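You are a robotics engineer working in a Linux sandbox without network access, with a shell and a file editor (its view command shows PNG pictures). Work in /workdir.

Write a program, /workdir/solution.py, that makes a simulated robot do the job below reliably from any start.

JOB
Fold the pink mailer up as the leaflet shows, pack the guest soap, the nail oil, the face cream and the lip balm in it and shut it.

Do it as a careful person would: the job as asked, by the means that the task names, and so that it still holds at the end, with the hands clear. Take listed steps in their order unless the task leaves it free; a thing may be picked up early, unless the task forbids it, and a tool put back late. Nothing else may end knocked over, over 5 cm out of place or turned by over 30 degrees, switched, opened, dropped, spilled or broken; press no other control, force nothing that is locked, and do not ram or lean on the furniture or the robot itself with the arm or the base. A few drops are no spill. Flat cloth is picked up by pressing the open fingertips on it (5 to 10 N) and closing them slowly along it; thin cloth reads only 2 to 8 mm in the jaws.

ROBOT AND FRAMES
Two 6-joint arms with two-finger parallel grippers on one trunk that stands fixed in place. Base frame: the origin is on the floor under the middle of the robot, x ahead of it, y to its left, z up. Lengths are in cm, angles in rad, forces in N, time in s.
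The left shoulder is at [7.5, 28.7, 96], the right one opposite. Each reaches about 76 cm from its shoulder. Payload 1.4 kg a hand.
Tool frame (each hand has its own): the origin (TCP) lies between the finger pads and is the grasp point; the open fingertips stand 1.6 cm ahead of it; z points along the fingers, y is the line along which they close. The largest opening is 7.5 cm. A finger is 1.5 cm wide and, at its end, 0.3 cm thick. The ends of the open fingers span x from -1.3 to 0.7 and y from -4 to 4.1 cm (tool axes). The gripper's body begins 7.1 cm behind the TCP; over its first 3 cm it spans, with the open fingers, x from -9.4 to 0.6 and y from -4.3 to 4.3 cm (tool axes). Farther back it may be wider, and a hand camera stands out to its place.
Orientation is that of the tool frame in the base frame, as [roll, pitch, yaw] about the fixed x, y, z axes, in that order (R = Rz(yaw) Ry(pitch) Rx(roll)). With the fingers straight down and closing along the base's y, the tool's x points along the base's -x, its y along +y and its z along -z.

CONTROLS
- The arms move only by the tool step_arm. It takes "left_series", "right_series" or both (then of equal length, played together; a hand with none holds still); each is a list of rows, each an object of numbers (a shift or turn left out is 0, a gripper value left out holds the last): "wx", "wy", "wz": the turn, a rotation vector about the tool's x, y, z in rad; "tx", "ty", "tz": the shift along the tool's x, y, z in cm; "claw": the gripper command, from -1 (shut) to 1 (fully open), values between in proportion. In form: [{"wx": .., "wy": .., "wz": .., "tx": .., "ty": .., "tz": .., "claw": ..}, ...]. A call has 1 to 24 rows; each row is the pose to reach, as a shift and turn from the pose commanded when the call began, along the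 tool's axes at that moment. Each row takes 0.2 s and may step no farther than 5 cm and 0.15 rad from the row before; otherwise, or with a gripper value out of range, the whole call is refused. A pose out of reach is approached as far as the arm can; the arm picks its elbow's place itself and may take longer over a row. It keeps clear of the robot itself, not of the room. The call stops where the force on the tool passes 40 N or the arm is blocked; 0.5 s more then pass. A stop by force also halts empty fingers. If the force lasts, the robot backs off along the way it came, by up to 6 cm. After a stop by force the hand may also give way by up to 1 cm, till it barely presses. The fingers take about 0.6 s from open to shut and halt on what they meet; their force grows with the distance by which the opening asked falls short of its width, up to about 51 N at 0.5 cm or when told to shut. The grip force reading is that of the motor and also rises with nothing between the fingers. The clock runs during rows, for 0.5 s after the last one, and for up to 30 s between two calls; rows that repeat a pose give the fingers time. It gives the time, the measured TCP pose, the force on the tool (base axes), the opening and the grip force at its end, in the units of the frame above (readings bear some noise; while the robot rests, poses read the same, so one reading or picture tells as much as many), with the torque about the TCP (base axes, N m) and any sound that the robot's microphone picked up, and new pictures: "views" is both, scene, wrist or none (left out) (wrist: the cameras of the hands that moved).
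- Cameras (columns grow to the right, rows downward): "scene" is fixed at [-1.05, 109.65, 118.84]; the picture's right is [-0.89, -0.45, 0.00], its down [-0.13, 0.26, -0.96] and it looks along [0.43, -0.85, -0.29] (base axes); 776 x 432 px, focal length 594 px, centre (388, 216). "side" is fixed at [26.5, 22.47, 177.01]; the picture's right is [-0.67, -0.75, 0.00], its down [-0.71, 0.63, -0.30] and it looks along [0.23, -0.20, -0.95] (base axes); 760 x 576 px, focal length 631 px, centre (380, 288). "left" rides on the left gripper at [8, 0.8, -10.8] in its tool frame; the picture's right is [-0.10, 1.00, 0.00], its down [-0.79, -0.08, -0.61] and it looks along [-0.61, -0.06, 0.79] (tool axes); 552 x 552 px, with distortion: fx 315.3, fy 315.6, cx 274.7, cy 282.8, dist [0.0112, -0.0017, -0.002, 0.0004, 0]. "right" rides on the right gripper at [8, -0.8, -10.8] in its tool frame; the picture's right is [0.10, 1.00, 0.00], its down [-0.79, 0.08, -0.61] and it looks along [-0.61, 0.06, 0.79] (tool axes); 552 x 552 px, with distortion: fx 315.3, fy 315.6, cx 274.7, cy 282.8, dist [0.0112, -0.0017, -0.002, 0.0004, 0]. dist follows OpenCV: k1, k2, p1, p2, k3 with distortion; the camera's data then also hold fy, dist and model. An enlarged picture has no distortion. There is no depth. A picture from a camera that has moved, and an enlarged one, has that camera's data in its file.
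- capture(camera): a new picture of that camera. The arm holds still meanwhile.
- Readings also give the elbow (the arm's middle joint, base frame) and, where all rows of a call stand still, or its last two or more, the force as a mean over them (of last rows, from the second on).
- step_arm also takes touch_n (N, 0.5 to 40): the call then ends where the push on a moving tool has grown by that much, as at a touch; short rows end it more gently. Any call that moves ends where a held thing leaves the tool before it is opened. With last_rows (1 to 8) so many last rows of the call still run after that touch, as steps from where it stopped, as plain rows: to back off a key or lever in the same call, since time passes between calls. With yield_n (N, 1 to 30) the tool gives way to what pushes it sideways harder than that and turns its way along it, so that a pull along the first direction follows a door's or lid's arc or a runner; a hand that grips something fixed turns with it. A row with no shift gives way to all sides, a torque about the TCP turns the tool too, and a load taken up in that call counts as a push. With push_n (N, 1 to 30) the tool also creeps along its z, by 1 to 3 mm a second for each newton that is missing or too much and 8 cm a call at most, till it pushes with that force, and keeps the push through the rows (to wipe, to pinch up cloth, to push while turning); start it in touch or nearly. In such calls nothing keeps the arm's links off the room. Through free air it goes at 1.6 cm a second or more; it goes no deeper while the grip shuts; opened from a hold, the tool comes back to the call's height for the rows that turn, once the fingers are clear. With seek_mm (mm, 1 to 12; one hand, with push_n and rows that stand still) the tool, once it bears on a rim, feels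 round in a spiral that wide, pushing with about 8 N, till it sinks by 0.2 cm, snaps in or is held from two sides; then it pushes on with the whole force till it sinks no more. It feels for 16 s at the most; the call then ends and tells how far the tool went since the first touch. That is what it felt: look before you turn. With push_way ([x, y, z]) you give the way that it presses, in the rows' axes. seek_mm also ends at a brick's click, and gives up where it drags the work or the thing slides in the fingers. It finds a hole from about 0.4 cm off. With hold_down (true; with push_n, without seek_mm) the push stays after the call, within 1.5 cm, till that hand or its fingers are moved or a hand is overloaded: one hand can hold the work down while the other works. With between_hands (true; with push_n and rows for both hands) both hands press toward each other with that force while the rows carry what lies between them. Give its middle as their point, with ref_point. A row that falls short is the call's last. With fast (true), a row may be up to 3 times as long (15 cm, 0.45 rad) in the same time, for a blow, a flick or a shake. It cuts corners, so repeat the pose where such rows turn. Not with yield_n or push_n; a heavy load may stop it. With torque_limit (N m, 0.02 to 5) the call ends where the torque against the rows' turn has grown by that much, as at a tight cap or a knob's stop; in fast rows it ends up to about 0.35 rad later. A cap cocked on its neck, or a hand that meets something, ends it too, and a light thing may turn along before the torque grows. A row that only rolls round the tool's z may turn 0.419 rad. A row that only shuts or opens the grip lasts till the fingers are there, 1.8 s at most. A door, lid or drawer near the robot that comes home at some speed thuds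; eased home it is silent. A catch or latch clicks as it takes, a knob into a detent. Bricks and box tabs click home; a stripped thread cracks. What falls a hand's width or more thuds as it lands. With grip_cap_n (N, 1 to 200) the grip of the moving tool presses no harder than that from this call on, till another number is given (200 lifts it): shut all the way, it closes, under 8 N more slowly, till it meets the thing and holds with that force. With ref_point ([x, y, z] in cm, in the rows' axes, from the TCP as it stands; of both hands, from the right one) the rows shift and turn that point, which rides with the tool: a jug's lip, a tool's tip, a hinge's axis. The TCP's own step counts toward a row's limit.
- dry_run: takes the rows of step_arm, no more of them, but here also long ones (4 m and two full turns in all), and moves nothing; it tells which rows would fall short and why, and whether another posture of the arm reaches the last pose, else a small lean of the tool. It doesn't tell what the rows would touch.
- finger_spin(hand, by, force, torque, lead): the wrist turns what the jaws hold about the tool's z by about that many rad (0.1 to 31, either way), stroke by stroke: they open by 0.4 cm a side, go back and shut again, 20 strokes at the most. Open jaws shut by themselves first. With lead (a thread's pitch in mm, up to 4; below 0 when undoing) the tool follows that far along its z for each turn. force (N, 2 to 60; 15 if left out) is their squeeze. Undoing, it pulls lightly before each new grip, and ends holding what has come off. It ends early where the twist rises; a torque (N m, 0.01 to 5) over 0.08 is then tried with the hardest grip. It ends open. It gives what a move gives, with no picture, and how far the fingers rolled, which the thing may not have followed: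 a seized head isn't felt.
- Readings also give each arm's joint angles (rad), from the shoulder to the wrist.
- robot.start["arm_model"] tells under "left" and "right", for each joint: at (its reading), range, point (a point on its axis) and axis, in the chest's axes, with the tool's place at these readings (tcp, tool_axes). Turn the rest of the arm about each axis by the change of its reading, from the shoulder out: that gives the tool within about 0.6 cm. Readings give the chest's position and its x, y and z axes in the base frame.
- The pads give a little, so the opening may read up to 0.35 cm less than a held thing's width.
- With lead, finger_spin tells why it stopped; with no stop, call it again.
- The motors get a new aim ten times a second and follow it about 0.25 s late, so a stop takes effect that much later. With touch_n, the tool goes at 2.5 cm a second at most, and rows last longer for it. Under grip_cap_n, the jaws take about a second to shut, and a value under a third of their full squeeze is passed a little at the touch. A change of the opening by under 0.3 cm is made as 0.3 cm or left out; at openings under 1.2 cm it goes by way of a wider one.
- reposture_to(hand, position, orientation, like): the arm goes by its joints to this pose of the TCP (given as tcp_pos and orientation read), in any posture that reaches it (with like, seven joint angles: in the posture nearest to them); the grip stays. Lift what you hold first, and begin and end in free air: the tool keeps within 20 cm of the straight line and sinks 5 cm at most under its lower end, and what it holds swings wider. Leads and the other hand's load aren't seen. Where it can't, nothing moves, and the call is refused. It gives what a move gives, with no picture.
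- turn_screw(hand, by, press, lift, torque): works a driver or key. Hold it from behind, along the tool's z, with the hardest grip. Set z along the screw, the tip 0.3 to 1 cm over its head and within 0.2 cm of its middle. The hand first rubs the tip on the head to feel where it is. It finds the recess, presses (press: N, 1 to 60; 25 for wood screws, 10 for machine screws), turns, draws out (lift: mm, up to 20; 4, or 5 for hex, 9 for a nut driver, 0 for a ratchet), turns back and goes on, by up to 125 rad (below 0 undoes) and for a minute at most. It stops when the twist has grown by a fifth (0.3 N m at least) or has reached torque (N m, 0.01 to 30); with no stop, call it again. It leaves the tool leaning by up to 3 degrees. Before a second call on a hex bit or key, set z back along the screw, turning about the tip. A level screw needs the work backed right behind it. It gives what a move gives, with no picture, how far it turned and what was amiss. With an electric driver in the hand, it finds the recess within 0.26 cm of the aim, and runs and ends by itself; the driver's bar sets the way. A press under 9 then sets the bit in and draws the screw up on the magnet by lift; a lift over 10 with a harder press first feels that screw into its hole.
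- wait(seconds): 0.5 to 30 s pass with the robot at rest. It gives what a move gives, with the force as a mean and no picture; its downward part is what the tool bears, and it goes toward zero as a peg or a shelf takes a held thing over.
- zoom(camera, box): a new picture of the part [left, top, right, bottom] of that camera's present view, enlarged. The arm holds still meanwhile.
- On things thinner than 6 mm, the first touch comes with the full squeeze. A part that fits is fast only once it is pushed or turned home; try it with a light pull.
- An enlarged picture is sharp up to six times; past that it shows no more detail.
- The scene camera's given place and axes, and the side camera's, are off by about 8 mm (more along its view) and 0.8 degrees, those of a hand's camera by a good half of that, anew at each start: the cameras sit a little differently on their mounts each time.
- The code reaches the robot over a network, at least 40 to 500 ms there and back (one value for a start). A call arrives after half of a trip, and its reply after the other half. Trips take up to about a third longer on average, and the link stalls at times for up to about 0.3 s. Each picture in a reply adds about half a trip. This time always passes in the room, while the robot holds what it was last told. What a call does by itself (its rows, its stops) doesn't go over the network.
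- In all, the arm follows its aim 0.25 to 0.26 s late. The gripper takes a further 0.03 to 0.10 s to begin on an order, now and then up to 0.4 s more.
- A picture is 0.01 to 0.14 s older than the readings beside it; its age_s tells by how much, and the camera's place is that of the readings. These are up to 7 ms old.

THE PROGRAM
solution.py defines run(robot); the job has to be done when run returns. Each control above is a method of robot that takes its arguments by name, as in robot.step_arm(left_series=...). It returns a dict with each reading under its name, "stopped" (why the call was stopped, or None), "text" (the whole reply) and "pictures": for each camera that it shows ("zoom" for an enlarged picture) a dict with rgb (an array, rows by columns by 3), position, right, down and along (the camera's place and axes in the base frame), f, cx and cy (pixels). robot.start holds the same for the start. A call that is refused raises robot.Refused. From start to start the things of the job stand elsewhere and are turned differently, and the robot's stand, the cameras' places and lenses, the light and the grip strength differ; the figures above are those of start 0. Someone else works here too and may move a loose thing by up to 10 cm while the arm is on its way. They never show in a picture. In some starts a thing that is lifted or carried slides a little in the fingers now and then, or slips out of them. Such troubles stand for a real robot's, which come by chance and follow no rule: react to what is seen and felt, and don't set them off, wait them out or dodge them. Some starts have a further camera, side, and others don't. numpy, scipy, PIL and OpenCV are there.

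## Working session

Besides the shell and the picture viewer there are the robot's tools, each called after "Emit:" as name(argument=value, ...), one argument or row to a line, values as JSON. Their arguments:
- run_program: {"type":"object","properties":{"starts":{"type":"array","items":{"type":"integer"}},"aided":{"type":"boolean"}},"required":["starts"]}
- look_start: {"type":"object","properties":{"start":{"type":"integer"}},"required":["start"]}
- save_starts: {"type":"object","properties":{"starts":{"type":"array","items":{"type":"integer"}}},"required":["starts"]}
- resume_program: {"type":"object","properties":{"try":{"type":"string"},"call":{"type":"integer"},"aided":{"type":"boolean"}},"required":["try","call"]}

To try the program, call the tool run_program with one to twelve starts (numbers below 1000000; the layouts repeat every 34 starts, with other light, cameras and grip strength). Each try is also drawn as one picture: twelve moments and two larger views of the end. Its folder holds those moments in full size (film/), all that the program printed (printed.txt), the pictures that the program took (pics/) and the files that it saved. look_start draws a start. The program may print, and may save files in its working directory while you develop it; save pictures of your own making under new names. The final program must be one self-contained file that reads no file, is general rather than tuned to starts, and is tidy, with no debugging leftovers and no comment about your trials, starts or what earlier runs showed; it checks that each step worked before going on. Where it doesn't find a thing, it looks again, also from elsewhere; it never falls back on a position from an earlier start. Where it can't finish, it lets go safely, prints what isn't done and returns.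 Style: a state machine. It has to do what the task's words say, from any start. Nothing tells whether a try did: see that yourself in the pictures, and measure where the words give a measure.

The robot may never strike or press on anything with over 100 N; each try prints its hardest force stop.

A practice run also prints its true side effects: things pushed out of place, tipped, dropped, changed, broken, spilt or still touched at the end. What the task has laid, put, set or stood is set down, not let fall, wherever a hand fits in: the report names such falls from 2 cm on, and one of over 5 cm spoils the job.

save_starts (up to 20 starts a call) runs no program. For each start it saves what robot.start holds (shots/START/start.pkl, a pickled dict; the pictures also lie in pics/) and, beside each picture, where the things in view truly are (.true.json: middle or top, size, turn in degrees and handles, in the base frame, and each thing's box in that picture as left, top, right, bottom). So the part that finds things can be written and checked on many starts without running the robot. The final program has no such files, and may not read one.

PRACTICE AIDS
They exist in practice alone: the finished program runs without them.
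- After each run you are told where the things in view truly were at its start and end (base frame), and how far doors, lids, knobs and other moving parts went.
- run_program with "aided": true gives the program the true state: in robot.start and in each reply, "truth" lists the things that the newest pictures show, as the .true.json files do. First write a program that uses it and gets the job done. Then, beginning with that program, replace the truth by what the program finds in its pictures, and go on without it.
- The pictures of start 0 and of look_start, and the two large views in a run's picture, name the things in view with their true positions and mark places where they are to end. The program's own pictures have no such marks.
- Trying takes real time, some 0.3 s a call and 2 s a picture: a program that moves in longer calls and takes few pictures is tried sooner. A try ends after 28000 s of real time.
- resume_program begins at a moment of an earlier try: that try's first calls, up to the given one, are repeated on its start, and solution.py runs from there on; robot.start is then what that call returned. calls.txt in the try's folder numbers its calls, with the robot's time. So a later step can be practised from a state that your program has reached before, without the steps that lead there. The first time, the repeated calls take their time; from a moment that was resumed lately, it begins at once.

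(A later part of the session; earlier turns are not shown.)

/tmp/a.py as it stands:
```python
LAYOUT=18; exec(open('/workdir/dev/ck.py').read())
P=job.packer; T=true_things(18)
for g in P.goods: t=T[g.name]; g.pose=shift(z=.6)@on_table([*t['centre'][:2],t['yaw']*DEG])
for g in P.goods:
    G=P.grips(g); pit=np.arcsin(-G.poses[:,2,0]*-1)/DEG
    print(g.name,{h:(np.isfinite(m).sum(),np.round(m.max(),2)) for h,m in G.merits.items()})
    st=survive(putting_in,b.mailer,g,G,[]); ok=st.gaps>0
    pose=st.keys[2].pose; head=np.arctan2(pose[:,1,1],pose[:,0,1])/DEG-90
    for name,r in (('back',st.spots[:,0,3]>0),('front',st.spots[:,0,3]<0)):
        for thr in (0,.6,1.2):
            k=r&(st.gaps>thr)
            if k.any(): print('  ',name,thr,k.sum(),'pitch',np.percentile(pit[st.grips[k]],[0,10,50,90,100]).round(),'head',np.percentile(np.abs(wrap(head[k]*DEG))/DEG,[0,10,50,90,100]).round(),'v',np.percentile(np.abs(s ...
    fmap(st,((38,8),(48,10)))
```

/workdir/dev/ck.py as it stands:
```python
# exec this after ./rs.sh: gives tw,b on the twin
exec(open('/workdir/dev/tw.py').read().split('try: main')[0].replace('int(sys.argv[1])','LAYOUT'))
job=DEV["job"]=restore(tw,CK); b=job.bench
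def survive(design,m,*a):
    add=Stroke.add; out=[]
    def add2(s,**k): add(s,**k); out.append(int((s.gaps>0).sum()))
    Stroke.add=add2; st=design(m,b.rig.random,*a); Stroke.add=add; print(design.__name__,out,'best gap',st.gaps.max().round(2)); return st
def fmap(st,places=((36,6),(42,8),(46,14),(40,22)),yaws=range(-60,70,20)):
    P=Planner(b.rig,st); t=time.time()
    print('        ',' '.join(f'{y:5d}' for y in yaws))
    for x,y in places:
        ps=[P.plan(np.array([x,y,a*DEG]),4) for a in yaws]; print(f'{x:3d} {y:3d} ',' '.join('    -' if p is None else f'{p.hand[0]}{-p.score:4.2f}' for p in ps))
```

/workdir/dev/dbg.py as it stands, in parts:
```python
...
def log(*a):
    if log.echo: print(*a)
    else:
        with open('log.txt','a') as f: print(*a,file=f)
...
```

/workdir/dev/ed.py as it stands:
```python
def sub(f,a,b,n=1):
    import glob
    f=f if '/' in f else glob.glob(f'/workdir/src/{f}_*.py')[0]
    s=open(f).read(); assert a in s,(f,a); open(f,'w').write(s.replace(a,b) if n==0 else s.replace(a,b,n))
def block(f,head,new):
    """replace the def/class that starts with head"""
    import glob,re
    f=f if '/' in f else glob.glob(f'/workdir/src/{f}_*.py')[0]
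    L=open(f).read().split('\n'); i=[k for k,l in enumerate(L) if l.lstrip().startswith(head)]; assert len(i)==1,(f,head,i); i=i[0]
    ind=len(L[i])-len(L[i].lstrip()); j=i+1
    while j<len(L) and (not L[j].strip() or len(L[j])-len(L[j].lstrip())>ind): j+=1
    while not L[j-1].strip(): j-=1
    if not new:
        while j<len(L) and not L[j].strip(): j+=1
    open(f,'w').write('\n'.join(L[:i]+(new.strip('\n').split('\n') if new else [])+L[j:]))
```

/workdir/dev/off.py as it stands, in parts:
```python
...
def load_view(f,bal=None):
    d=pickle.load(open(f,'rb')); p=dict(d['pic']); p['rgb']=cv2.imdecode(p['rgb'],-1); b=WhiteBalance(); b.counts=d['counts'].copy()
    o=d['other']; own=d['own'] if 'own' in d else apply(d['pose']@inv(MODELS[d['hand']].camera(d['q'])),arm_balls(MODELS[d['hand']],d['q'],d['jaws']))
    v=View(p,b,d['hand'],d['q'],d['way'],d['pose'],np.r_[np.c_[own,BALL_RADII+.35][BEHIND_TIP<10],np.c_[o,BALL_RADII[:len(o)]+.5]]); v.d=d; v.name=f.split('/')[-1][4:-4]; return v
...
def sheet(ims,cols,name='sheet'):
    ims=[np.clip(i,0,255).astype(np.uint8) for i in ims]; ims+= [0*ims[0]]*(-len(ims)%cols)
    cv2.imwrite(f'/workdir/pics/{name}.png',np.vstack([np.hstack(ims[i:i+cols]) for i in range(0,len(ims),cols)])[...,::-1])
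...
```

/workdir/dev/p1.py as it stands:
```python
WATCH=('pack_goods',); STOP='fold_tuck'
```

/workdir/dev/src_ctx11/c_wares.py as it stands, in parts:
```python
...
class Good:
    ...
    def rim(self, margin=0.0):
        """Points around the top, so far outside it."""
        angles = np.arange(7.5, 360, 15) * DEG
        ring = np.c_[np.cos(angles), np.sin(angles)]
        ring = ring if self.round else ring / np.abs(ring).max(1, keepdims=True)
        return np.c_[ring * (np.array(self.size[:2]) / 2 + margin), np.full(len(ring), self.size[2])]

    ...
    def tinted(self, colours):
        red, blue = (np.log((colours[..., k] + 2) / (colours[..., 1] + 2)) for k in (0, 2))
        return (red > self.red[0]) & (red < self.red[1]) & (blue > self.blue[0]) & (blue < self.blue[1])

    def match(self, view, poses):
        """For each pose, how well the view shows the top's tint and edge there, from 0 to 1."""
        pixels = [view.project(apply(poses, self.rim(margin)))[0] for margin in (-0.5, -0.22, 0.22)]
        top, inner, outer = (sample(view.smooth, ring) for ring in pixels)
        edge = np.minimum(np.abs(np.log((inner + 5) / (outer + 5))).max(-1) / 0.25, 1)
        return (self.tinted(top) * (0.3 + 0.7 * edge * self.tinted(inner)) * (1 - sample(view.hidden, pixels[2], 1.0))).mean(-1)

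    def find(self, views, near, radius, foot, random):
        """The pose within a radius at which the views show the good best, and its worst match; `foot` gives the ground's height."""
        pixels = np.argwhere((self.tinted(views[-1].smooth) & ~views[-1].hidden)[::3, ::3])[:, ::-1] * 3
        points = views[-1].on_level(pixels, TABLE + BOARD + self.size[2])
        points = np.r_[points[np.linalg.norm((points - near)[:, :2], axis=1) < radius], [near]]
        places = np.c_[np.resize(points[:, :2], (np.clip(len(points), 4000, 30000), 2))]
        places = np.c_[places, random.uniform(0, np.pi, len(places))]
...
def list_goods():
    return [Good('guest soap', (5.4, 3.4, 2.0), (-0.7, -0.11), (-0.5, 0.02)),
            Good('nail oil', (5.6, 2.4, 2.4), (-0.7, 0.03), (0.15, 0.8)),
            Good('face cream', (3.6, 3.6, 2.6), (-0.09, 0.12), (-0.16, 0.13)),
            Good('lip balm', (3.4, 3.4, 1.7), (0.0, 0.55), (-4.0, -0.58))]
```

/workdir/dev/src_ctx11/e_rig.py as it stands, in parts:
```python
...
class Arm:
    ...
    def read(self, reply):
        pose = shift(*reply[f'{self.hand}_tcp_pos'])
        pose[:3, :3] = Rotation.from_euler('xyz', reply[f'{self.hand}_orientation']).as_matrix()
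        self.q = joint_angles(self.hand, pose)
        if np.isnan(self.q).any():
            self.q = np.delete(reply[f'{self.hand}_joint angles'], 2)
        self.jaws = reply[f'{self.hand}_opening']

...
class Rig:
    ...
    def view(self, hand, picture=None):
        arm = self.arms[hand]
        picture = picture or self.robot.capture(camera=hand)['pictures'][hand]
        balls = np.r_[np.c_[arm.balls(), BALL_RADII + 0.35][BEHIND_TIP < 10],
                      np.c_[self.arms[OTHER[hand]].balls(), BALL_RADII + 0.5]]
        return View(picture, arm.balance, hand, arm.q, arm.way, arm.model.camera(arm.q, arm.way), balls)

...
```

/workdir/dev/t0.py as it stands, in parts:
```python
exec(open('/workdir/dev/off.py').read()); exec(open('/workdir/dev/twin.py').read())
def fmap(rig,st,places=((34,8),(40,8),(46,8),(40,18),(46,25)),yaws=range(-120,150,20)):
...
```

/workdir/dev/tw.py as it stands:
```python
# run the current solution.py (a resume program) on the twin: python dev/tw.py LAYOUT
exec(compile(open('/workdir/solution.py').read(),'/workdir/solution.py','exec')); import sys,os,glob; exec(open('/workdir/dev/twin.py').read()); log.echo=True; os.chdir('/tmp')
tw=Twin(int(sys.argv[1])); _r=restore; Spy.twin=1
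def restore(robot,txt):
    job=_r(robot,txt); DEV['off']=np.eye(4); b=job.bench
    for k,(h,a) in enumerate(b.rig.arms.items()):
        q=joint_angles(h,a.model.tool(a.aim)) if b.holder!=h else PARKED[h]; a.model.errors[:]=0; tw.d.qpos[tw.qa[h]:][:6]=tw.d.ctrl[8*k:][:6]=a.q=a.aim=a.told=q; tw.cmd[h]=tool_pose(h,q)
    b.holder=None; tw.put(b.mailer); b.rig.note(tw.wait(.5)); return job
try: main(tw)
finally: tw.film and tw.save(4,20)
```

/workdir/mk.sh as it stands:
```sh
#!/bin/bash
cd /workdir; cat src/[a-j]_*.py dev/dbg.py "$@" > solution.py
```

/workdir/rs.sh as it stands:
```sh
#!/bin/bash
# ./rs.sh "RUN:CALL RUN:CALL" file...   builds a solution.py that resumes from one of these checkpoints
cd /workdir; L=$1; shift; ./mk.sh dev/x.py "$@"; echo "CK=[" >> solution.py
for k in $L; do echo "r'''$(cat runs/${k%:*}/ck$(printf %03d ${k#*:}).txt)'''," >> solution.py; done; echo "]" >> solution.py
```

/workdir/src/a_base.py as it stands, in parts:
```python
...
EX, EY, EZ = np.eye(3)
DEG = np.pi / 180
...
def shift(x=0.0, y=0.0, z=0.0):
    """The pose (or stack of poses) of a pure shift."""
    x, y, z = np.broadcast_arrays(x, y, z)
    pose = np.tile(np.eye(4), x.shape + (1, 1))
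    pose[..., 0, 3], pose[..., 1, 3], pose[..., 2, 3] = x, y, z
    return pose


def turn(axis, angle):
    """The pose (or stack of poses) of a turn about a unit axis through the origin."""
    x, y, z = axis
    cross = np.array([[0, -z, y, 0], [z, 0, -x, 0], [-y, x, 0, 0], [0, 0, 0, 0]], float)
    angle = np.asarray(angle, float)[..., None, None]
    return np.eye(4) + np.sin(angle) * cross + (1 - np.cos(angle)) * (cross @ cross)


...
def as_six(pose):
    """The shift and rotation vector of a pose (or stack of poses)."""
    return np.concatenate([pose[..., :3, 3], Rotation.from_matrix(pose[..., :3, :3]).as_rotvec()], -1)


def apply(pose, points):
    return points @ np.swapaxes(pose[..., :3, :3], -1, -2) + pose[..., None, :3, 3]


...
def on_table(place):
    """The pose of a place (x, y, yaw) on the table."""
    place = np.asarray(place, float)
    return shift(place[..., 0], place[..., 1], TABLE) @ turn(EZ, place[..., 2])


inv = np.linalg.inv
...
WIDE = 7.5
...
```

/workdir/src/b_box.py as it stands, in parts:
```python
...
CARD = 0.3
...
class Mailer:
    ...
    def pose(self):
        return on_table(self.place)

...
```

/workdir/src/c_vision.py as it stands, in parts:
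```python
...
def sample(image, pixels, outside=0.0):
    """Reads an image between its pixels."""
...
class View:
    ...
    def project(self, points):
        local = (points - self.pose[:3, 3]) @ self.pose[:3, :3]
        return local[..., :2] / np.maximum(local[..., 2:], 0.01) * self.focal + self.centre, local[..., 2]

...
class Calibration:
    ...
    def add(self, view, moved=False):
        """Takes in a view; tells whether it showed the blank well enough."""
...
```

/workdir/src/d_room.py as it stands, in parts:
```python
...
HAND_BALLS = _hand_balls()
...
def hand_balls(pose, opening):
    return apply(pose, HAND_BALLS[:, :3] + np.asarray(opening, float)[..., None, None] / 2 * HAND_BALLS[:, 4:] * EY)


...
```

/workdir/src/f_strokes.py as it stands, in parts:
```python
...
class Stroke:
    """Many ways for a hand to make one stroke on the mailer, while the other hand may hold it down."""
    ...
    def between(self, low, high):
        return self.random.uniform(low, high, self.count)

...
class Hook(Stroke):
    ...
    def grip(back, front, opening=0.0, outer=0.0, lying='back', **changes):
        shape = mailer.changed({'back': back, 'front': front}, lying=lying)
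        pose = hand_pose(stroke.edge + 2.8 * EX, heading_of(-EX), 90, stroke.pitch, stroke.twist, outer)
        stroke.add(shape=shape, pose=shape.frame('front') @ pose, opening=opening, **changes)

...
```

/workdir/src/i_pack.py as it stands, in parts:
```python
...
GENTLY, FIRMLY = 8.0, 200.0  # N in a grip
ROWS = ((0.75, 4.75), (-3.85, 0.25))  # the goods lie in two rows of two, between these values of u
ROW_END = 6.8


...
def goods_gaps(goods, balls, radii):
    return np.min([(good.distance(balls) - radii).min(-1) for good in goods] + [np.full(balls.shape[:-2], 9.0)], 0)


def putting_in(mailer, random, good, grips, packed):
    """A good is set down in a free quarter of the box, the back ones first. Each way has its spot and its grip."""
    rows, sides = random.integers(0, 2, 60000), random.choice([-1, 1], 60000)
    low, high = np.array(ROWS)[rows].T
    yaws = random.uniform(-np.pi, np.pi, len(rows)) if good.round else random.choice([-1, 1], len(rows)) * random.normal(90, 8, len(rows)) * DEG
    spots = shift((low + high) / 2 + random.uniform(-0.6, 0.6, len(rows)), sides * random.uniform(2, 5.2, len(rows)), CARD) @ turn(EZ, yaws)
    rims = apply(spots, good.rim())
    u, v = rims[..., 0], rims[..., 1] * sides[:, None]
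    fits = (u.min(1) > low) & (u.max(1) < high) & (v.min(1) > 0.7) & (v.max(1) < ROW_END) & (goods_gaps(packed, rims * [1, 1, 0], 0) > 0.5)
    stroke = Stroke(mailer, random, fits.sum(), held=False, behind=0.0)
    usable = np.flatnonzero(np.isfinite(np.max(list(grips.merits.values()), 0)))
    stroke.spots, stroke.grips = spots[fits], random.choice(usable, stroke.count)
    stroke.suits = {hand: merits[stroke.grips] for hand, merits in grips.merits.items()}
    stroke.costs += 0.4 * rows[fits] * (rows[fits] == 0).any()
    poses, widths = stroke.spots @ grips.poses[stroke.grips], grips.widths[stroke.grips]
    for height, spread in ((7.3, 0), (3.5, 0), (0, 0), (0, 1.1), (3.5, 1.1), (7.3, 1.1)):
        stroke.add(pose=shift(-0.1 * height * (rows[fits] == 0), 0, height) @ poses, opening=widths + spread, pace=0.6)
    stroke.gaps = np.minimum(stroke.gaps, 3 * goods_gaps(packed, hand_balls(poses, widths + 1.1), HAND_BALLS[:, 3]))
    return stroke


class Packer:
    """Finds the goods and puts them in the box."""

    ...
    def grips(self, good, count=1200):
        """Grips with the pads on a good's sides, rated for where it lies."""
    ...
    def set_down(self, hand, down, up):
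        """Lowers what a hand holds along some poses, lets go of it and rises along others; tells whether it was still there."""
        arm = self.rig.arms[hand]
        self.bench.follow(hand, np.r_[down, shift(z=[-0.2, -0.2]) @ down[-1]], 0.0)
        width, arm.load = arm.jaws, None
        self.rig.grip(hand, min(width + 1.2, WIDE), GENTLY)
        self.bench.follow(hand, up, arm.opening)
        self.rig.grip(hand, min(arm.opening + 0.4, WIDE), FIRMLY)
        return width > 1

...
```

```bash
cd /workdir; ls runs/051_start18/pics | head -60 | tr '\n' ' '
```

```text
599_left.json 599_left.png 602_scene.json 602_scene.png 603_zoom.json 603_zoom.png 605_zoom.json 605_zoom.png 608_zoom.json 608_zoom.png 610_zoom.json 610_zoom.png 612_zoom.json 612_zoom.png 614_zoom.json 614_zoom.png 616_zoom.json 616_zoom.png 618_zoom.json 618_zoom.png 620_zoom.json 620_zoom.png 622_zoom.json 622_zoom.png 625_zoom.json 625_zoom.png 627_zoom.json 627_zoom.png 628_side.json 628_side.png 629_zoom.json 629_zoom.png 631_left.json 631_left.png 635_zoom.json 635_zoom.png 637_zoom.json 637_zoom.png 639_zoom.json 639_zoom.png 642_zoom.json 642_zoom.png 643_zoom.json 643_zoom.png 644_zoom.json 644_zoom.png 646_left.json 646_left.png 648_left.json 648_left.png 651_zoom.json 651_zoom.png 653_zoom.json 653_zoom.png 656_zoom.json 656_zoom.png 658_zoom.json 658_zoom.png 660_zoom.json 660_zoom.png 
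```

View /workdir/runs/049_start18/film/04_875s.png

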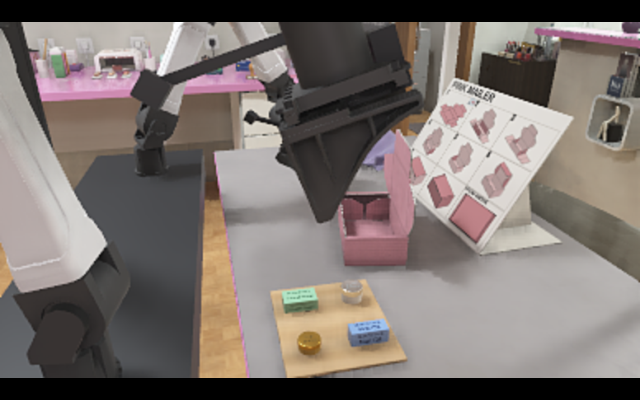

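```bash
cd /workdir && python - <<'E'
exec(open('dev/ed.py').read())
sub('i','''ROWS = ((0.75, 4.75), (-3.85, 0.25))  # the goods lie in two rows of two, between these values of u
ROW_END = 6.8
''','''RELEASE = 1.0  # how far the fingers open to let go
''')
block('i','def putting_in(','''
def putting_in(mailer, random, good, grips, packed):
    """The cartons are set down across the middle of the box, the jars at its ends. Each way has its spot and its grip."""
    chosen = random.choice(np.flatnonzero(np.isfinite(np.max(list(grips.merits.values()), 0))), 40000)
    either, turned = random.choice([-1, 1], (2, len(chosen)))
    if good.round:
        u, v = random.uniform(-0.9, 0.9, len(chosen)), either * random.uniform(5.0, 5.5, len(chosen))
        yaws = random.normal(90 * turned, 12) * DEG - np.arctan2(grips.poses[chosen, 0, 1], -grips.poses[chosen, 1, 1])
    else:
        u, v = either * random.uniform(1.2, 2.6, len(chosen)) + 0.2, random.uniform(-0.15, 0.15, len(chosen))
        yaws = random.normal(90 * turned, 3) * DEG
    spots = shift(u, v, CARD) @ turn(EZ, yaws)
    rims = apply(spots, good.rim() * [1, 1, 0])
    fits = (rims[..., 0].min(1) > -3.8) & (goods_gaps(packed, rims, 0) > 0.6)
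    stroke = Stroke(mailer, random, fits.sum(), held=False, behind=0.0, pace=0.6)
    stroke.spots, stroke.grips = spots[fits], chosen[fits]
    stroke.suits = {hand: merits[stroke.grips] for hand, merits in grips.merits.items()}
    poses, widths = stroke.spots @ grips.poses[stroke.grips], grips.widths[stroke.grips]
    for height, spread in ((7.3, 0), (3.5, 0), (0, 0), (0, RELEASE), (3.5, RELEASE), (7.3, RELEASE)):
        stroke.add(pose=shift(-0.2 * max(height - 3.5, 0), 0, height) @ poses, opening=widths + spread)
    stroke.gaps = np.minimum(stroke.gaps, 3 * goods_gaps(packed, hand_balls(poses, widths + RELEASE), HAND_BALLS[:, 3]))
    return stroke
''')
sub('i',"min(width + 1.2, WIDE)","min(width + RELEASE, WIDE)")
E
./rs.sh 049_start18:498 dev/p1.py; timeout 500 python /tmp/a.py
```

```text
guest soap {'left': (np.int64(423), np.float64(-0.0)), 'right': (np.int64(470), np.float64(-0.0))}
putting_in [13385, 7987, 3596, 2572, 2572, 2572] best gap 1.54
   back 0 948 pitch [-56. -54. -47. -41. -11.] head [  0.   0.   2.   5. 180.] v [0.   0.08 0.15]
   back 0.6 523 pitch [-55. -52. -49. -43. -41.] head [ 0.  0.  2.  4. 11.] v [0.   0.08 0.15]
   back 1.2 97 pitch [-51. -50. -47. -45. -44.] head [0. 0. 1. 3. 5.] v [0.01 0.08 0.15]
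   front 0 1624 pitch [-40. -35. -26. -11.   2.] head [  0.   0.   3.  91. 100.] v [0.   0.08 0.15]
   front 0.6 486 pitch [-35. -30. -27. -22. -18.] head [0. 0. 2. 4. 8.] v [0.   0.08 0.15]
   front 1.2 4 pitch [-29. -29. -28. -26. -26.] head [0. 0. 0. 0. 0.] v [0.06 0.1  0.14]
           -60   -40   -20     0    20    40    60
 38   8  l0.00 l0.00 l0.00 l0.00 l0.00 l0.00 l0.01
 48  10  l0.00 l0.00 l0.00 l0.00 l0.00 l0.00 l0.01
nail oil {'left': (np.int64(70), np.float64(-0.0)), 'right': (np.int64(675), np.float64(-0.0))}
putting_in [17122, 11174, 5821, 4264, 4264, 4264] best gap 1.52
   back 0 916 pitch [-56. -55. -46. -40. -11.] head [  0.   0.   2.   6. 180.] v [0.   0.07 0.15]
   back 0.6 449 pitch [-55. -52. -48. -43. -40.] head [0. 0. 2. 4. 8.] v [0.   0.07 0.15]
   back 1.2 87 pitch [-51. -50. -47. -46. -44.] head [0. 0. 1. 4. 6.] v [0.   0.08 0.15]
   front 0 3348 pitch [-46. -37. -24.  -5.   3.] head [  0.   1.  88.  93. 101.] v [0.   0.08 0.15]
   front 0.6 970 pitch [-41. -30. -23.  -9.  -1.] head [  0.   1.   5.  93. 101.] v [0.   0.08 0.15]
   front 1.2 2 pitch [-29. -28. -27. -26. -26.] head [0. 0. 0. 0. 0.] v [0.02 0.04 0.07]
           -60   -40   -20     0    20    40    60
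 38   8  r0.01 r0.01 r0.00 r0.00 r0.00 r0.00 r0.00
 48  10  l0.11 r0.09 l0.11 r0.00 r0.00 r0.00 r0.02
face cream {'left': (np.int64(349), np.float64(-0.0)), 'right': (np.int64(516), np.float64(-0.0))}
putting_in [35544, 26367, 12114, 7385, 7385, 7385] best gap 0.89
   back 0 1955 pitch [-34. -26. -11.  10.  34.] head [ 84.  89.  94. 104. 117.] v [5.   5.24 5.5 ]
   front 0 5430 pitch [-34. -28. -17.   1.  34.] head [ 72.  83.  91. 102. 118.] v [5.   5.24 5.5 ]
   front 0.6 1051 pitch [-30. -25. -16.  -3.   5.] head [ 86.  89.  93. 100. 108.] v [5.   5.23 5.5 ]
           -60   -40   -20     0    20    40    60
 38   8  r0.07 r0.07 r0.37     -     - l0.08 l0.07
 48  10  r0.10 r0.08 r1.25     -     - l0.29 l0.07
lip balm {'left': (np.int64(153), np.float64(-0.0)), 'right': (np.int64(611), np.float64(-0.0))}
putting_in [35177, 26284, 12640, 8250, 8250, 8250] best gap 1.0
   back 0 2614 pitch [-34. -25.  -8.  17.  35.] head [ 81.  89.  94. 103. 116.] v [5.   5.24 5.5 ]
   back 0.6 21 pitch [-10.  -9.  -5.  -1.   3.] head [ 94.  96. 105. 109. 111.] v [5.01 5.26 5.5 ]
   front 0 5636 pitch [-33. -28. -15.   9.  35.] head [ 67.  83.  91. 101. 119.] v [5.   5.24 5.5 ]
   front 0.6 1492 pitch [-29. -25. -15.  -3.   8.] head [ 84.  88.  93. 101. 109.] v [5.   5.23 5.5 ]
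           -60   -40   -20     0    20    40    60
 38   8  r0.03 r0.03 r0.40     -     - l0.07 l0.07
 48  10  r0.13 r0.07 r1.16     -     - l0.31 l0.07
```

```bash
cd /workdir && python - <<'E'
exec(open('dev/ed.py').read())
sub('i',"random.uniform(-0.9, 0.9, len(chosen))","random.uniform(-0.7, 1.3, len(chosen))")
sub('i',"    poses, widths = stroke.spots @ grips.poses[stroke.grips], grips.widths[stroke.grips]\n","""    tilt, widths = stroke.between(0, 14 * DEG), grips.widths[stroke.grips]
    poses = shift(u[fits], v[fits], CARD + 1.7 * tilt) @ turn(EY, -tilt) @ turn(EZ, yaws[fits]) @ grips.poses[stroke.grips]
    stroke.costs += tilt / 2
""")
E
./rs.sh 049_start18:498 dev/p1.py; timeout 500 python /tmp/a.py | tail -22;  timeout 400 python dev/tw.py 18 2>&1 | cut -c1-200 | tail -50
```

```text
   front 1.2 19 pitch [-27. -22. -15. -13. -10.] head [0. 0. 1. 1. 1.] v [0.02 0.1  0.14]
           -60   -40   -20     0    20    40    60
 38   8  l0.05 l0.05 r0.00 r0.00 r0.00 r0.00 r0.01
 48  10  l0.05 l0.05 l0.05 r0.00 r0.00 r0.00 r0.03
face cream {'left': (np.int64(329), np.float64(-0.0)), 'right': (np.int64(506), np.float64(-0.0))}
putting_in [37460, 31891, 13255, 8060, 8060, 8060] best gap 0.9
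   back 0 5823 pitch [-37. -28. -18.   1.  33.] head [ 64.  82.  92. 102. 117.] v [5.   5.23 5.5 ]
   back 0.6 724 pitch [-32. -26. -18.  -5.   3.] head [ 82.  87.  93. 102. 109.] v [5.   5.23 5.5 ]
   front 0 2237 pitch [-36. -28. -19.   0.  29.] head [ 68.  82.  91. 103. 119.] v [5.   5.25 5.5 ]
   front 0.6 336 pitch [-32. -26. -18.  -5.   2.] head [ 84.  87.  93. 101. 108.] v [5.   5.23 5.49]
           -60   -40   -20     0    20    40    60
 38   8  r0.09 r0.09 r0.13 r1.09 l0.29 l0.11 l0.09
 48  10  r0.16 r0.13 r0.26 r0.89 l0.97 l0.14 l0.09
lip balm {'left': (np.int64(156), np.float64(-0.0)), 'right': (np.int64(560), np.float64(-0.0))}
putting_in [37107, 31227, 13612, 8660, 8660, 8660] best gap 1.0
   back 0 6109 pitch [-36. -28. -17.  11.  35.] head [ 60.  82.  91. 102. 121.] v [5.   5.24 5.5 ]
   back 0.6 1004 pitch [-33. -26. -17.  -5.   7.] head [ 81.  87.  93. 102. 111.] v [5.   5.24 5.5 ]
   front 0 2551 pitch [-37. -28. -17.   7.  35.] head [ 66.  80.  90. 102. 118.] v [5.   5.24 5.5 ]
   front 0.6 431 pitch [-32. -26. -19.  -6.   8.] head [ 83.  87.  93. 101. 109.] v [5.   5.23 5.5 ]
           -60   -40   -20     0    20    40    60
 38   8  r0.03 r0.03 r0.10 r1.05 l0.19 l0.08 l0.05
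 48  10  r0.17 r0.10 r0.21 r0.82 l0.46 l0.10 l0.05
      . 540 l err [-0.   0.   0.4] F [ 1.8 -0.2 -2.7] jaw 5.58 (48.66 10.12 -12.4) lw=11
      . 543 l err [-0.   0.  -0.1] F [-0.1 -0.   0.2] jaw 6.58 (48.66 10.12 -12.4) lw=11
  PACKED 544 nail oil [-1.6  0.1  0.3] yaw -89
-- pack face cream
  LOCATE 549 face cream [40.  -7.9 74.6] yaw 46 ['cream 1.00', 'balm 1.00', 'cream 1.00']
      . 553 r err [0.1 0.  0.1] F [ 0.   0.  -0.4] jaw 7.5 (48.66 10.12 -12.4) lw=11
      . 556 r err [-0.  -0.1 -0.1] F [-0.1  0.1  0.5] jaw 3.58 (48.66 10.12 -12.4) lw=11
  TAKE 556 right [40.0,-7.9,75.3] up[-3,1,9] cam[-9,4,-3] face cream [39.9 -7.8 74.6] yaw 46 ['cream 0.89'] jaws 3.5788877104111334 F 0
     confirm 558 r (0.05 -0.01 -0.1) agree 1156>1150 sh0.65 true None
      . 560 r err [-0.1 -0.   0.3] F [ 0.5  0.5 -1.1] jaw 3.58 (48.66 10.12 -12.4) lw=11
      . 563 r err [ 0.  -0.  -0.1] F [-0.1 -0.   0.1] jaw 4.58 (48.66 10.12 -12.4) lw=11
  PACKED 564 face cream [ 1.3 -5.4  0.3] yaw 158
-- pack lip balm
  LOCATE 568 lip balm [ 31.  -17.9  74.6] yaw 54 ['balm 1.00', 'balm 1.00']
    carry to (34.35 10.59 -18.1) call 568
     confirm 571 l (-0.06 0.07 -0.0) agree 784>791 sh0.64 true None
      . 573 l err [-0.1 -0.4 -0. ] F [ 0.1  0.5 -0.4] jaw 0.28 (48.58 10.09 -12.8) lw=11
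      . 575 l err [-0.1 -0.1 -0.2] F [0.  0.1 0.9] jaw 0.28 (34.35 10.92 -18.0) lw=11
      . 577 l err [ 0.  -0.1  0.1] F [ 0.2  0.3 -0.4] jaw 3.5 (34.35 10.93 -18.0) lw=11
      . 579 l err [-0.1 -0.1 -0.1] F [0.1 0.2 0.3] jaw 3.5 (34.35 10.93 -18.0) lw=11
       -> (34.35 10.59 -18.1)
  LOOK 587 138s n4 sh0.83 cpu4 (34.31 10.89 -17.8)  lw=12 
       err None 
-- pack lip balm
  LOCATE 592 lip balm [ 30.9 -17.8  74.6] yaw 114 ['balm 1.00', 'balm 1.00']
  TAKE 595 right [30.9,-17.6,75.3] up[1,-4,9] cam[3,-8,-5] lip balm [ 30.9 -17.8  74.6] yaw 114 ['balm 0.80'] jaws 7.500000000000001 F 0
TROUBLE 595 the lip balm has been moved
  LOOK 599 159s n2 sh0.74 cpu2 (34.32 10.94 -17.9)  lw=11 
       err None 
-- pack lip balm
  LOCATE 604 lip balm [ 31.  -18.   74.6] yaw 129 ['balm 1.00', 'balm 1.00']
      . 608 r err [0.  0.  0.1] F [ 0.   0.2 -0.6] jaw 7.5 (34.35 10.93 -18.0) lw=11
      . 611 r err [-0.1 -0.  -0.1] F [ 0.2 -0.2  0.2] jaw 3.0 (34.35 10.93 -18.0) lw=11
  TAKE 611 right [30.7,-19.0,75.3] up[-2,-4,9] cam[-3,-8,-4] lip balm [ 30.6 -19.2  74.6] yaw 129 ['balm 0.80'] jaws 2.99785341521275 F 0
     confirm 613 r (-0.21 -0.01 -0.1) agree 1258>1275 sh0.74 true None
      . 615 r err [-0. -0. -0.] F [0. 0. 0.] jaw 0 (34.35 10.93 -18.0) lw=11
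      . 618 r err [ 0.   0.  -0.1] F [-0.  -0.1  0.2] jaw 1.0 (34.35 10.93 -18.0) lw=11
TROUBLE 619 the lip balm is not in the right hand
  LOOK 623 192s n2 sh0.78 cpu2 (34.32 10.93 -18.0)  lw=12 
       err None 
-- pack lip balm
  LOCATE 704 lip balm [29.6  5.6 74.3] yaw 125 ['balm 0.00', 'balm 0.54', 'balm 0.51', 'balm 0.00', 'balm 0.00', 'balm 0.00', 'balm 0.40', 'balm 0.00', 'balm 0.00', 'balm 0.00', 'balm 0.00', 'balm 0.0
TROUBLE 704 the lip balm is not to be seen
  LOOK 708 336s n2 sh0.75 cpu2 (34.29 10.94 -18.1)  lw=12 
       err None 
-- pack lip balm
  LOCATE 729 lip balm [29.6  5.5 74.3] yaw 91 ['balm 0.43', 'balm 0.92', 'balm 0.64', 'balm 0.62', 'balm 0.60', 'balm 0.00', 'balm 0.93', 'balm 1.00']
  PACKED 729 lip balm [-2.8 -6.6  0.3] yaw 109
stopped at fold_tuck
END 729 372.600000001051 clicks 4 cpu 66 {'left': array([0.17, 0.65, 0.46, 0.53, 0.45, 0.35]), 'right': array([0.14, 0.64, 0.48, 0.5 , 0.46, 0.35])}
```

```bash
cd /workdir && python - <<'E'
exec(open('dev/ed.py').read())
block('/workdir/src/c_wares.py','def match(','''
    def match(self, view, poses):
        """For each pose, how well the view shows the top's tint and its edge (or the foot's near edge) there, from 0 to 1."""
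        def edges(level):
            pixels = [view.project(apply(poses, self.rim(margin) * [1, 1, level]))[0] for margin in (-0.22, 0.22)]
            inner, outer = (sample(view.smooth, ring) for ring in pixels)
            step = np.minimum(np.abs(np.log((inner + 5) / (outer + 5))).max(-1) / 0.25, 1)
            return step * self.tinted(inner) * (1 - sample(view.hidden, pixels[1], 1.0))

        near = apply(inv(poses), view.pose[None, :3, 3])[:, 0, :2] @ self.rim()[:, :2].T > 0
        top = sample(view.smooth, view.project(apply(poses, self.rim(-0.5)))[0])
        return (self.tinted(top) * (0.3 + 0.7 * np.maximum(edges(1), 0.8 * near * edges(0)))).mean(-1)
''')
E
./rs.sh 049_start18:498 dev/p1.py; timeout 400 python dev/tw.py 18 2>&1 | grep -v "^      \. " | cut -c1-200 | tail -40; echo "WATCH=('pack_goods',)" > dev/p1.py; ./rs.sh 049_start18:498 dev/p1.py; cat lg.sh lb.sh
```

```text
-- pack guest soap
  LOCATE 505 guest soap [31.3 -7.9 74.6] yaw -180 ['soap 0.89', 'oil 1.00', 'cream 0.98', 'balm 1.00', 'soap 1.00']
  TAKE 514 left [31.3,-8.5,75.5] up[0,8,7] cam[0,7,-8] guest soap [31.3 -7.9 74.6] yaw -180 ['soap 0.96'] jaws 5.385147114099357 F 0
     confirm 516 l (-0.04 0.01 -0.0) agree 1903>1904 sh0.79 true None
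  PACKED 522 guest soap [2.1 0.1 0.3] yaw -92
-- pack nail oil
  LOCATE 527 nail oil [ 39.7 -17.9  74.6] yaw 0 ['oil 1.00', 'cream 0.98', 'balm 1.00', 'oil 1.00']
  TAKE 536 left [39.7,-18.2,75.4] up[0,5,9] cam[0,9,-5] nail oil [ 39.7 -17.9  74.6] yaw 0 ['oil 0.96'] jaws 5.5751158087321135 F 0
     confirm 538 l (0.13 -0.02 -0.2) agree 1078>1044 sh0.69 true None
  PACKED 544 nail oil [-1.6  0.   0.3] yaw 90
-- pack face cream
  LOCATE 549 face cream [40.  -7.9 74.6] yaw 169 ['cream 1.00', 'balm 0.98', 'cream 1.00']
  TAKE 556 right [40.1,-7.9,75.3] up[-3,-1,9] cam[-9,-2,-3] face cream [39.9 -7.9 74.6] yaw 169 ['cream 0.97'] jaws 3.5788797267121293 F 0
     confirm 558 r (0.12 -0.04 -0.2) agree 1287>1286 sh0.63 true None
  PACKED 564 face cream [ 1.2 -5.2  0.3] yaw -112
-- pack lip balm
  LOCATE 568 lip balm [ 30.9 -17.9  74.6] yaw 117 ['balm 1.00', 'balm 1.00']
    carry to (33.67 9.21 -3.1) call 568
     confirm 571 l (-0.00 -0.02 -0.1) agree 568>568 sh0.61 true None
       -> (33.67 9.21 -3.1)
  LOOK 583 134s n2 sh0.73 cpu2 (33.86 9.72 -2.9)  lid=-3 lw=11 
       err None 
-- pack lip balm
  LOCATE 588 lip balm [ 31.  -17.9  74.6] yaw 120 ['balm 1.00', 'balm 1.00']
  TAKE 595 right [31.0,-17.8,75.3] up[-3,-1,9] cam[-9,-2,-3] lip balm [ 30.9 -17.8  74.6] yaw 120 ['balm 0.96'] jaws 3.378905439295405 F 0
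     confirm 597 r (-0.18 0.00 -0.1) agree 1228>1244 sh0.59 true None
  PACKED 603 lip balm [0.1 5.2 0.3] yaw -151
stopped at fold_tuck
END 603 164.7000000000583 clicks 4 cpu 29 {'left': array([0.24, 0.56, 0.45, 0.53, 0.46, 0.38]), 'right': array([0.15, 0.64, 0.49, 0.49, 0.46, 0.36])}
#!/bin/bash
cd /workdir; N=$(ls runs | tail -1 | cut -c1-3); for d in runs/${1:-$N}_*; do echo "== $d"; grep -v "track\|  fit\|^    [ ~^]*$\|^  File" $d/log.txt | cut -c1-190; done
#!/bin/bash
cd /workdir; ./lg.sh $1 | sed 's/[lr][fb]e=[0-9]* //g; s/[lr][oti]=[0-9]* //g; s/front=9[01] //; s/back=\(89\|90\) //'
```

Emit:
resume_program(
  try="049_start18",
  call=498,
  aided=true,
)

```text
start 18: the program ran to its end; ended at 1562 s after 246 calls; force stops 0; side effects: none; picture: runs/052_start18/film.png
truly, at the start (base frame, cm): pink mailer middle [33.6, 25.7, 74.1], turned -81.0 degrees; guest soap middle [31.3, -7.9, 75.6], turned 0.0 degrees; pink mailer inside top [34.0, 25.8, 74.3], turned -81.0 degrees; nail oil middle [39.7, -17.9, 75.8], turned 0.0 degrees; face cream middle [40.0, -7.9, 75.9], turned 0.0 degrees; lip balm middle [31.0, -17.9, 75.4], turned 0.0 degrees; pink mailer right outer wall middle [35.5, 13.6, 74.1], turned to -0.0 degrees (shut 90.0, open 0.0); pink mailer right wall top middle [36.1, 10.4, 74.1], turned to 0.0 degrees (shut 90.0, open 0.0); pink mailer right back ear middle [43.7, 15.7, 74.1], turned to 0.0 degrees (shut 90.0, open 0.0); pink mailer right front ear middle [27.1, 13.0, 74.1], turned to -0.0 degrees (shut 90.0, open 0.0); pink mailer back wall middle [42.1, 27.1, 74.1], turned to -0.0 degrees (shut 90.0, open 0.0); pink mailer front wall middle [25.2, 24.4, 74.1], turned to 0.0 degrees (shut 90.0, open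 0.0); gift goods board middle [35.5, -12.9, 74.3], turned 0.0 degrees; pink mailer right inner wall middle [36.6, 7.3, 74.1], turned to 0.0 degrees (shut 90.0, open 0.0); pink mailer right lid wing middle [52.1, 18.2, 74.1], turned to 0.0 degrees (shut 90.0, open 0.0); pink mailer lid middle [50.3, 28.4, 74.1], turned to -0.0 degrees (shut 90.0, open 0.0)
truly, at the end (base frame, cm): pink mailer middle [49.4, 10.7, 74.1], turned -102.0 degrees; guest soap middle [48.3, 11.0, 75.3], turned 77.0 degrees; pink mailer inside top [49.8, 10.7, 74.3], turned -102.0 degrees; nail oil middle [39.7, -17.9, 75.8], turned 0.0 degrees; face cream middle [40.0, -7.9, 75.9], turned 0.0 degrees; lip balm middle [31.0, -17.9, 75.4], turned 0.0 degrees; gift goods board middle [35.5, -12.9, 74.3], turned 0.0 degrees
truly, parts that move: pink mailer right outer wall turns from 90 (shut) to 0 (open) degrees: -0 at the start, -0 to 89.5 on the way, 89.5 at the end; pink mailer right wall top turns from 90 (shut) to 0 (open) degrees: 0 at the start, 0 to 93.4 on the way, 93.4 at the end; pink mailer right back ear turns from 90 (shut) to 0 (open) degrees: 0 at the start, 0 to 89.5 on the way, 89.5 at the end; pink mailer right front ear turns from 90 (shut) to 0 (open) degrees: -0 at the start, -0 to 89.5 on the way, 89.5 at the end; pink mailer back wall turns from 90 (shut) to 0 (open) degrees: -0 at the start, -0 to 89.4 on the way, 89.4 at the end; pink mailer front wall turns from 90 (shut) to 0 (open) degrees: 0 at the start, 0 to 91.3 on the way, 91.3 at the end; pink mailer right inner wall turns from 90 (shut) to 0 (open) degrees: 0 at the start, 0 to 85.9 on the way, 85.9 at the end; pink mailer right lid wing turns from 90 (shut) to 0 (open) degrees: 0 at the start, 0 to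 0 on the way, 0 at the end
Stopped at pack_goods (the nail oil has been moved): the nail oil is not packed; the face cream is not packed; the lip balm is not packed; the mailer is not shut.
```

```bash
cd /workdir && ./lg.sh | cut -c1-230 | head -42
```

```text
== runs/052_start18
-- pack guest soap
  LOCATE 505 guest soap [30.2 -8.4 74.6] yaw 0 | true [30.2 -8.3 75.6] yaw 0.0 tilt 0 ['soap 0.65', 'oil 1.00', 'cream 0.97', 'balm 0.91', 'soap 1.00']
  TAKE 509 left [30.2,-8.9,75.5] up[0,7,7] cam[0,7,-7] guest soap [30.2 -8.4 74.6] yaw 0 | true [30.2 -8.3 75.6] yaw 0.0 tilt 0 ['soap 0.73'] jaws 7.5 F 0.0
TROUBLE 509 the guest soap has been moved
  LOOK 513 1055s n2 sh0.92 cpu1 (48.65 10.13 -12.4)  lw=13 
       err (0.13 0.04 0.2) 
-- pack guest soap
  LOCATE 518 guest soap [30.3 -8.3 74.6] yaw 0 | true [30.2 -8.3 75.6] yaw 0.0 tilt 0 ['soap 1.00', 'oil 1.00', 'cream 1.00', 'balm 0.29', 'soap 1.00']
  TAKE 522 left [30.3,-8.8,75.5] up[0,7,7] cam[0,7,-7] guest soap [30.3 -8.3 74.6] yaw 0 | true [30.2 -8.3 75.6] yaw 0.0 tilt 0 ['soap 0.70'] jaws 7.5 F 0.0
TROUBLE 522 the guest soap has been moved
  LOOK 526 1083s n2 sh0.82 cpu1 (48.82 10.16 -12.3)  lw=14 
       err (0.30 0.05 0.3) 
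-- pack guest soap
  LOCATE 531 guest soap [30.2 -8.3 74.6] yaw 180 | true [30.2 -8.3 75.6] yaw 0.0 tilt 0 ['soap 1.00', 'oil 1.00', 'cream 1.00', 'balm 0.37', 'soap 1.00']
  TAKE 535 left [30.2,-8.8,75.5] up[0,7,7] cam[0,7,-7] guest soap [30.2 -8.3 74.6] yaw 180 | true [30.2 -8.3 75.6] yaw 0.0 tilt 0 ['soap 0.70'] jaws 7.5 F 0.1
TROUBLE 535 the guest soap has been moved
  LOOK 539 1112s n2 sh0.92 cpu1 (48.66 10.11 -12.5)  lw=13 
       err (0.15 -0.00 -0.0) 
-- pack guest soap
  LOCATE 544 guest soap [30.2 -8.3 74.6] yaw 0 | true [30.2 -8.3 75.6] yaw 0.0 tilt 0 ['soap 1.00', 'oil 0.08', 'cream 1.00', 'balm 0.98', 'soap 1.00']
  TAKE 548 left [30.2,-8.9,75.5] up[0,8,7] cam[0,7,-8] guest soap [30.2 -8.3 74.6] yaw 0 | true [30.2 -8.3 75.6] yaw 0.0 tilt 0 ['soap 0.72'] jaws 7.5 F 0.1
TROUBLE 548 the guest soap has been moved
  LOOK 552 1140s n2 sh0.90 cpu1 (48.65 10.19 -12.4)  lw=13 
       err (0.13 0.08 0.2) 
-- pack guest soap
  LOCATE 557 guest soap [30.3 -8.4 74.6] yaw 1 | true [30.2 -8.3 75.6] yaw 0.0 tilt 0 ['soap 1.00', 'oil 1.00', 'cream 0.80', 'balm 0.08', 'soap 1.00']
  TAKE 561 left [30.3,-8.9,75.5] up[0,7,7] cam[0,7,-7] guest soap [30.3 -8.4 74.6] yaw 1 | true [30.2 -8.3 75.6] yaw 0.0 tilt 0 ['soap 0.74'] jaws 7.5 F 0.1
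TROUBLE 561 the guest soap has been moved
  LOOK 565 1170s n2 sh0.88 cpu1 (48.63 10.16 -12.4)  lw=13 
       err (0.12 0.05 0.2) 
-- pack guest soap
  LOCATE 570 guest soap [30.4 -8.4 74.6] yaw 177 | true [30.2 -8.3 75.6] yaw 0.0 tilt 0 ['soap 0.94', 'oil 0.53', 'cream 1.00', 'balm 0.98', 'soap 0.98']
      . 577 l err [-0.1 -0.1  0.1] F [0.1 0.  0. ] jaw 7.5 (48.51 10.11 -12.4) 
      . 580 l err [-0.1  0.5 -0.6] F [-0.3 -0.3  1.1] jaw 5.38 (48.51 10.11 -12.4) 
  TAKE 580 left [30.5,-8.3,75.3] up[0,5,9] cam[0,9,-5] guest soap [30.5 -8.1 74.6] yaw 179 | true [30.2 -8.3 75.6] yaw 0.0 tilt 0 ['soap 0.96'] jaws 5.38 F 6.5
     confirm 582 l (-0.10 0.06 0.0) agree 1640>1651 sh0.93 true (0.11 0.04 0.1)
      . 584 l err [-0.1  0.   0.1] F [ 0.3 -0.  -0.4] jaw 5.38 (48.52 10.11 -12.6) 
      . 587 l err [-0.2  0.1 -0.4] F [-0.4  0.1  1.1] jaw 6.37 (48.52 10.11 -12.6) 
  PACKED 588 guest soap [-1.1 -0.1  0.3] yaw -91
-- pack nail oil
  LOCATE 593 nail oil [ 38.4 -18.4  74.6] yaw -179 | true [ 38.5 -18.4  75.8] yaw 0.0 tilt 0 ['oil 1.00', 'cream 0.90', 'balm 0.70', 'oil 1.00']
```

```bash
cd /workdir && ./lg.sh | grep "TAKE.*oil" | cut -c1-200 | head -4; cat > /tmp/a.py <<'E'
exec(open('/workdir/dev/off.py').read())
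G=list_goods(); rnd=np.random.default_rng(0); ims=[]
for n,g,p in (('509l',G[0],(30.2,-8.4,0)),('522l',G[0],(30.2,-8.4,0)),('597l',G[1],(38.4,-18.4,0)),('582l',None,None),('515r',G[3],(29.8,-18.3,0)),('541r',G[1],(38.4,-18.4,0))):
    f=sorted(glob.glob(f'/workdir/runs/052_start18/view*{n[-1]}.pkl'),key=lambda f:abs(int(f[-8:-5])-int(n[:3])))[0]; v=load_view(f); im=np.clip(v.rgb,0,255).astype(np.uint8).copy(); im[v.hidden]=im[v.hidden]//2+np.array([0,0,60],np.uint8)
    if g:
        P=shift(z=.6)@on_table(p); Q,m=g.find([v],P[:3,3],2,lambda p:np.full(len(p),.6),rnd); print(v.name,m,as_six(inv(P)@Q),g.match(v,P[None]))
        for X,c in ((P,(255,0,0)),(Q,(0,0,255))):
            for px in v.project(apply(X,g.rim()))[0]: cv2.circle(im,tuple(int(c) for c in px),1,c,-1)
    ims.append(im[40:440,76:476])
sheet(ims,3)
E
python /tmp/a.py
```

```text
  TAKE 597 left [38.4,-18.8,75.4] up[0,7,8] cam[0,8,-7] nail oil [ 38.4 -18.4  74.6] yaw -179 | true [ 38.5 -18.4  75.8] yaw 0.0 tilt 0 ['oil 0.72'] jaws 7.47 F 0.1
  TAKE 610 left [38.4,-18.9,75.4] up[0,6,8] cam[0,8,-6] nail oil [ 38.4 -18.5  74.6] yaw -0 | true [ 38.5 -18.4  75.8] yaw 0.0 tilt 0 ['oil 0.71'] jaws 7.47 F 0.0
  TAKE 623 left [38.5,-19.0,75.4] up[0,6,8] cam[0,8,-6] nail oil [ 38.5 -18.6  74.6] yaw 179 | true [ 38.5 -18.4  75.8] yaw 0.0 tilt 0 ['oil 0.73'] jaws 7.47 F 0.0
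  TAKE 637 left [38.6,-19.0,75.4] up[0,6,8] cam[0,8,-6] nail oil [ 38.6 -18.6  74.6] yaw -180 | true [ 38.5 -18.4  75.8] yaw 0.0 tilt 0 ['oil 0.74'] jaws 7.47 F 0.0
509l 0.717132399401938 [1.13 1.67 0.   0.   0.   1.63] [0.28]
522l 0.7002698207894961 [1.02 1.93 0.   0.   0.   1.68] [0.32]
597l 0.7373484506271778 [0.42 1.85 0.   0.   0.   2.39] [0.3]
516r 0.2916666666666667 [-0.23  0.27  0.    0.    0.    1.02] [0.21]
542r 0.15 [ 0.09 -0.42  0.    0.    0.    0.64] [0.]
```

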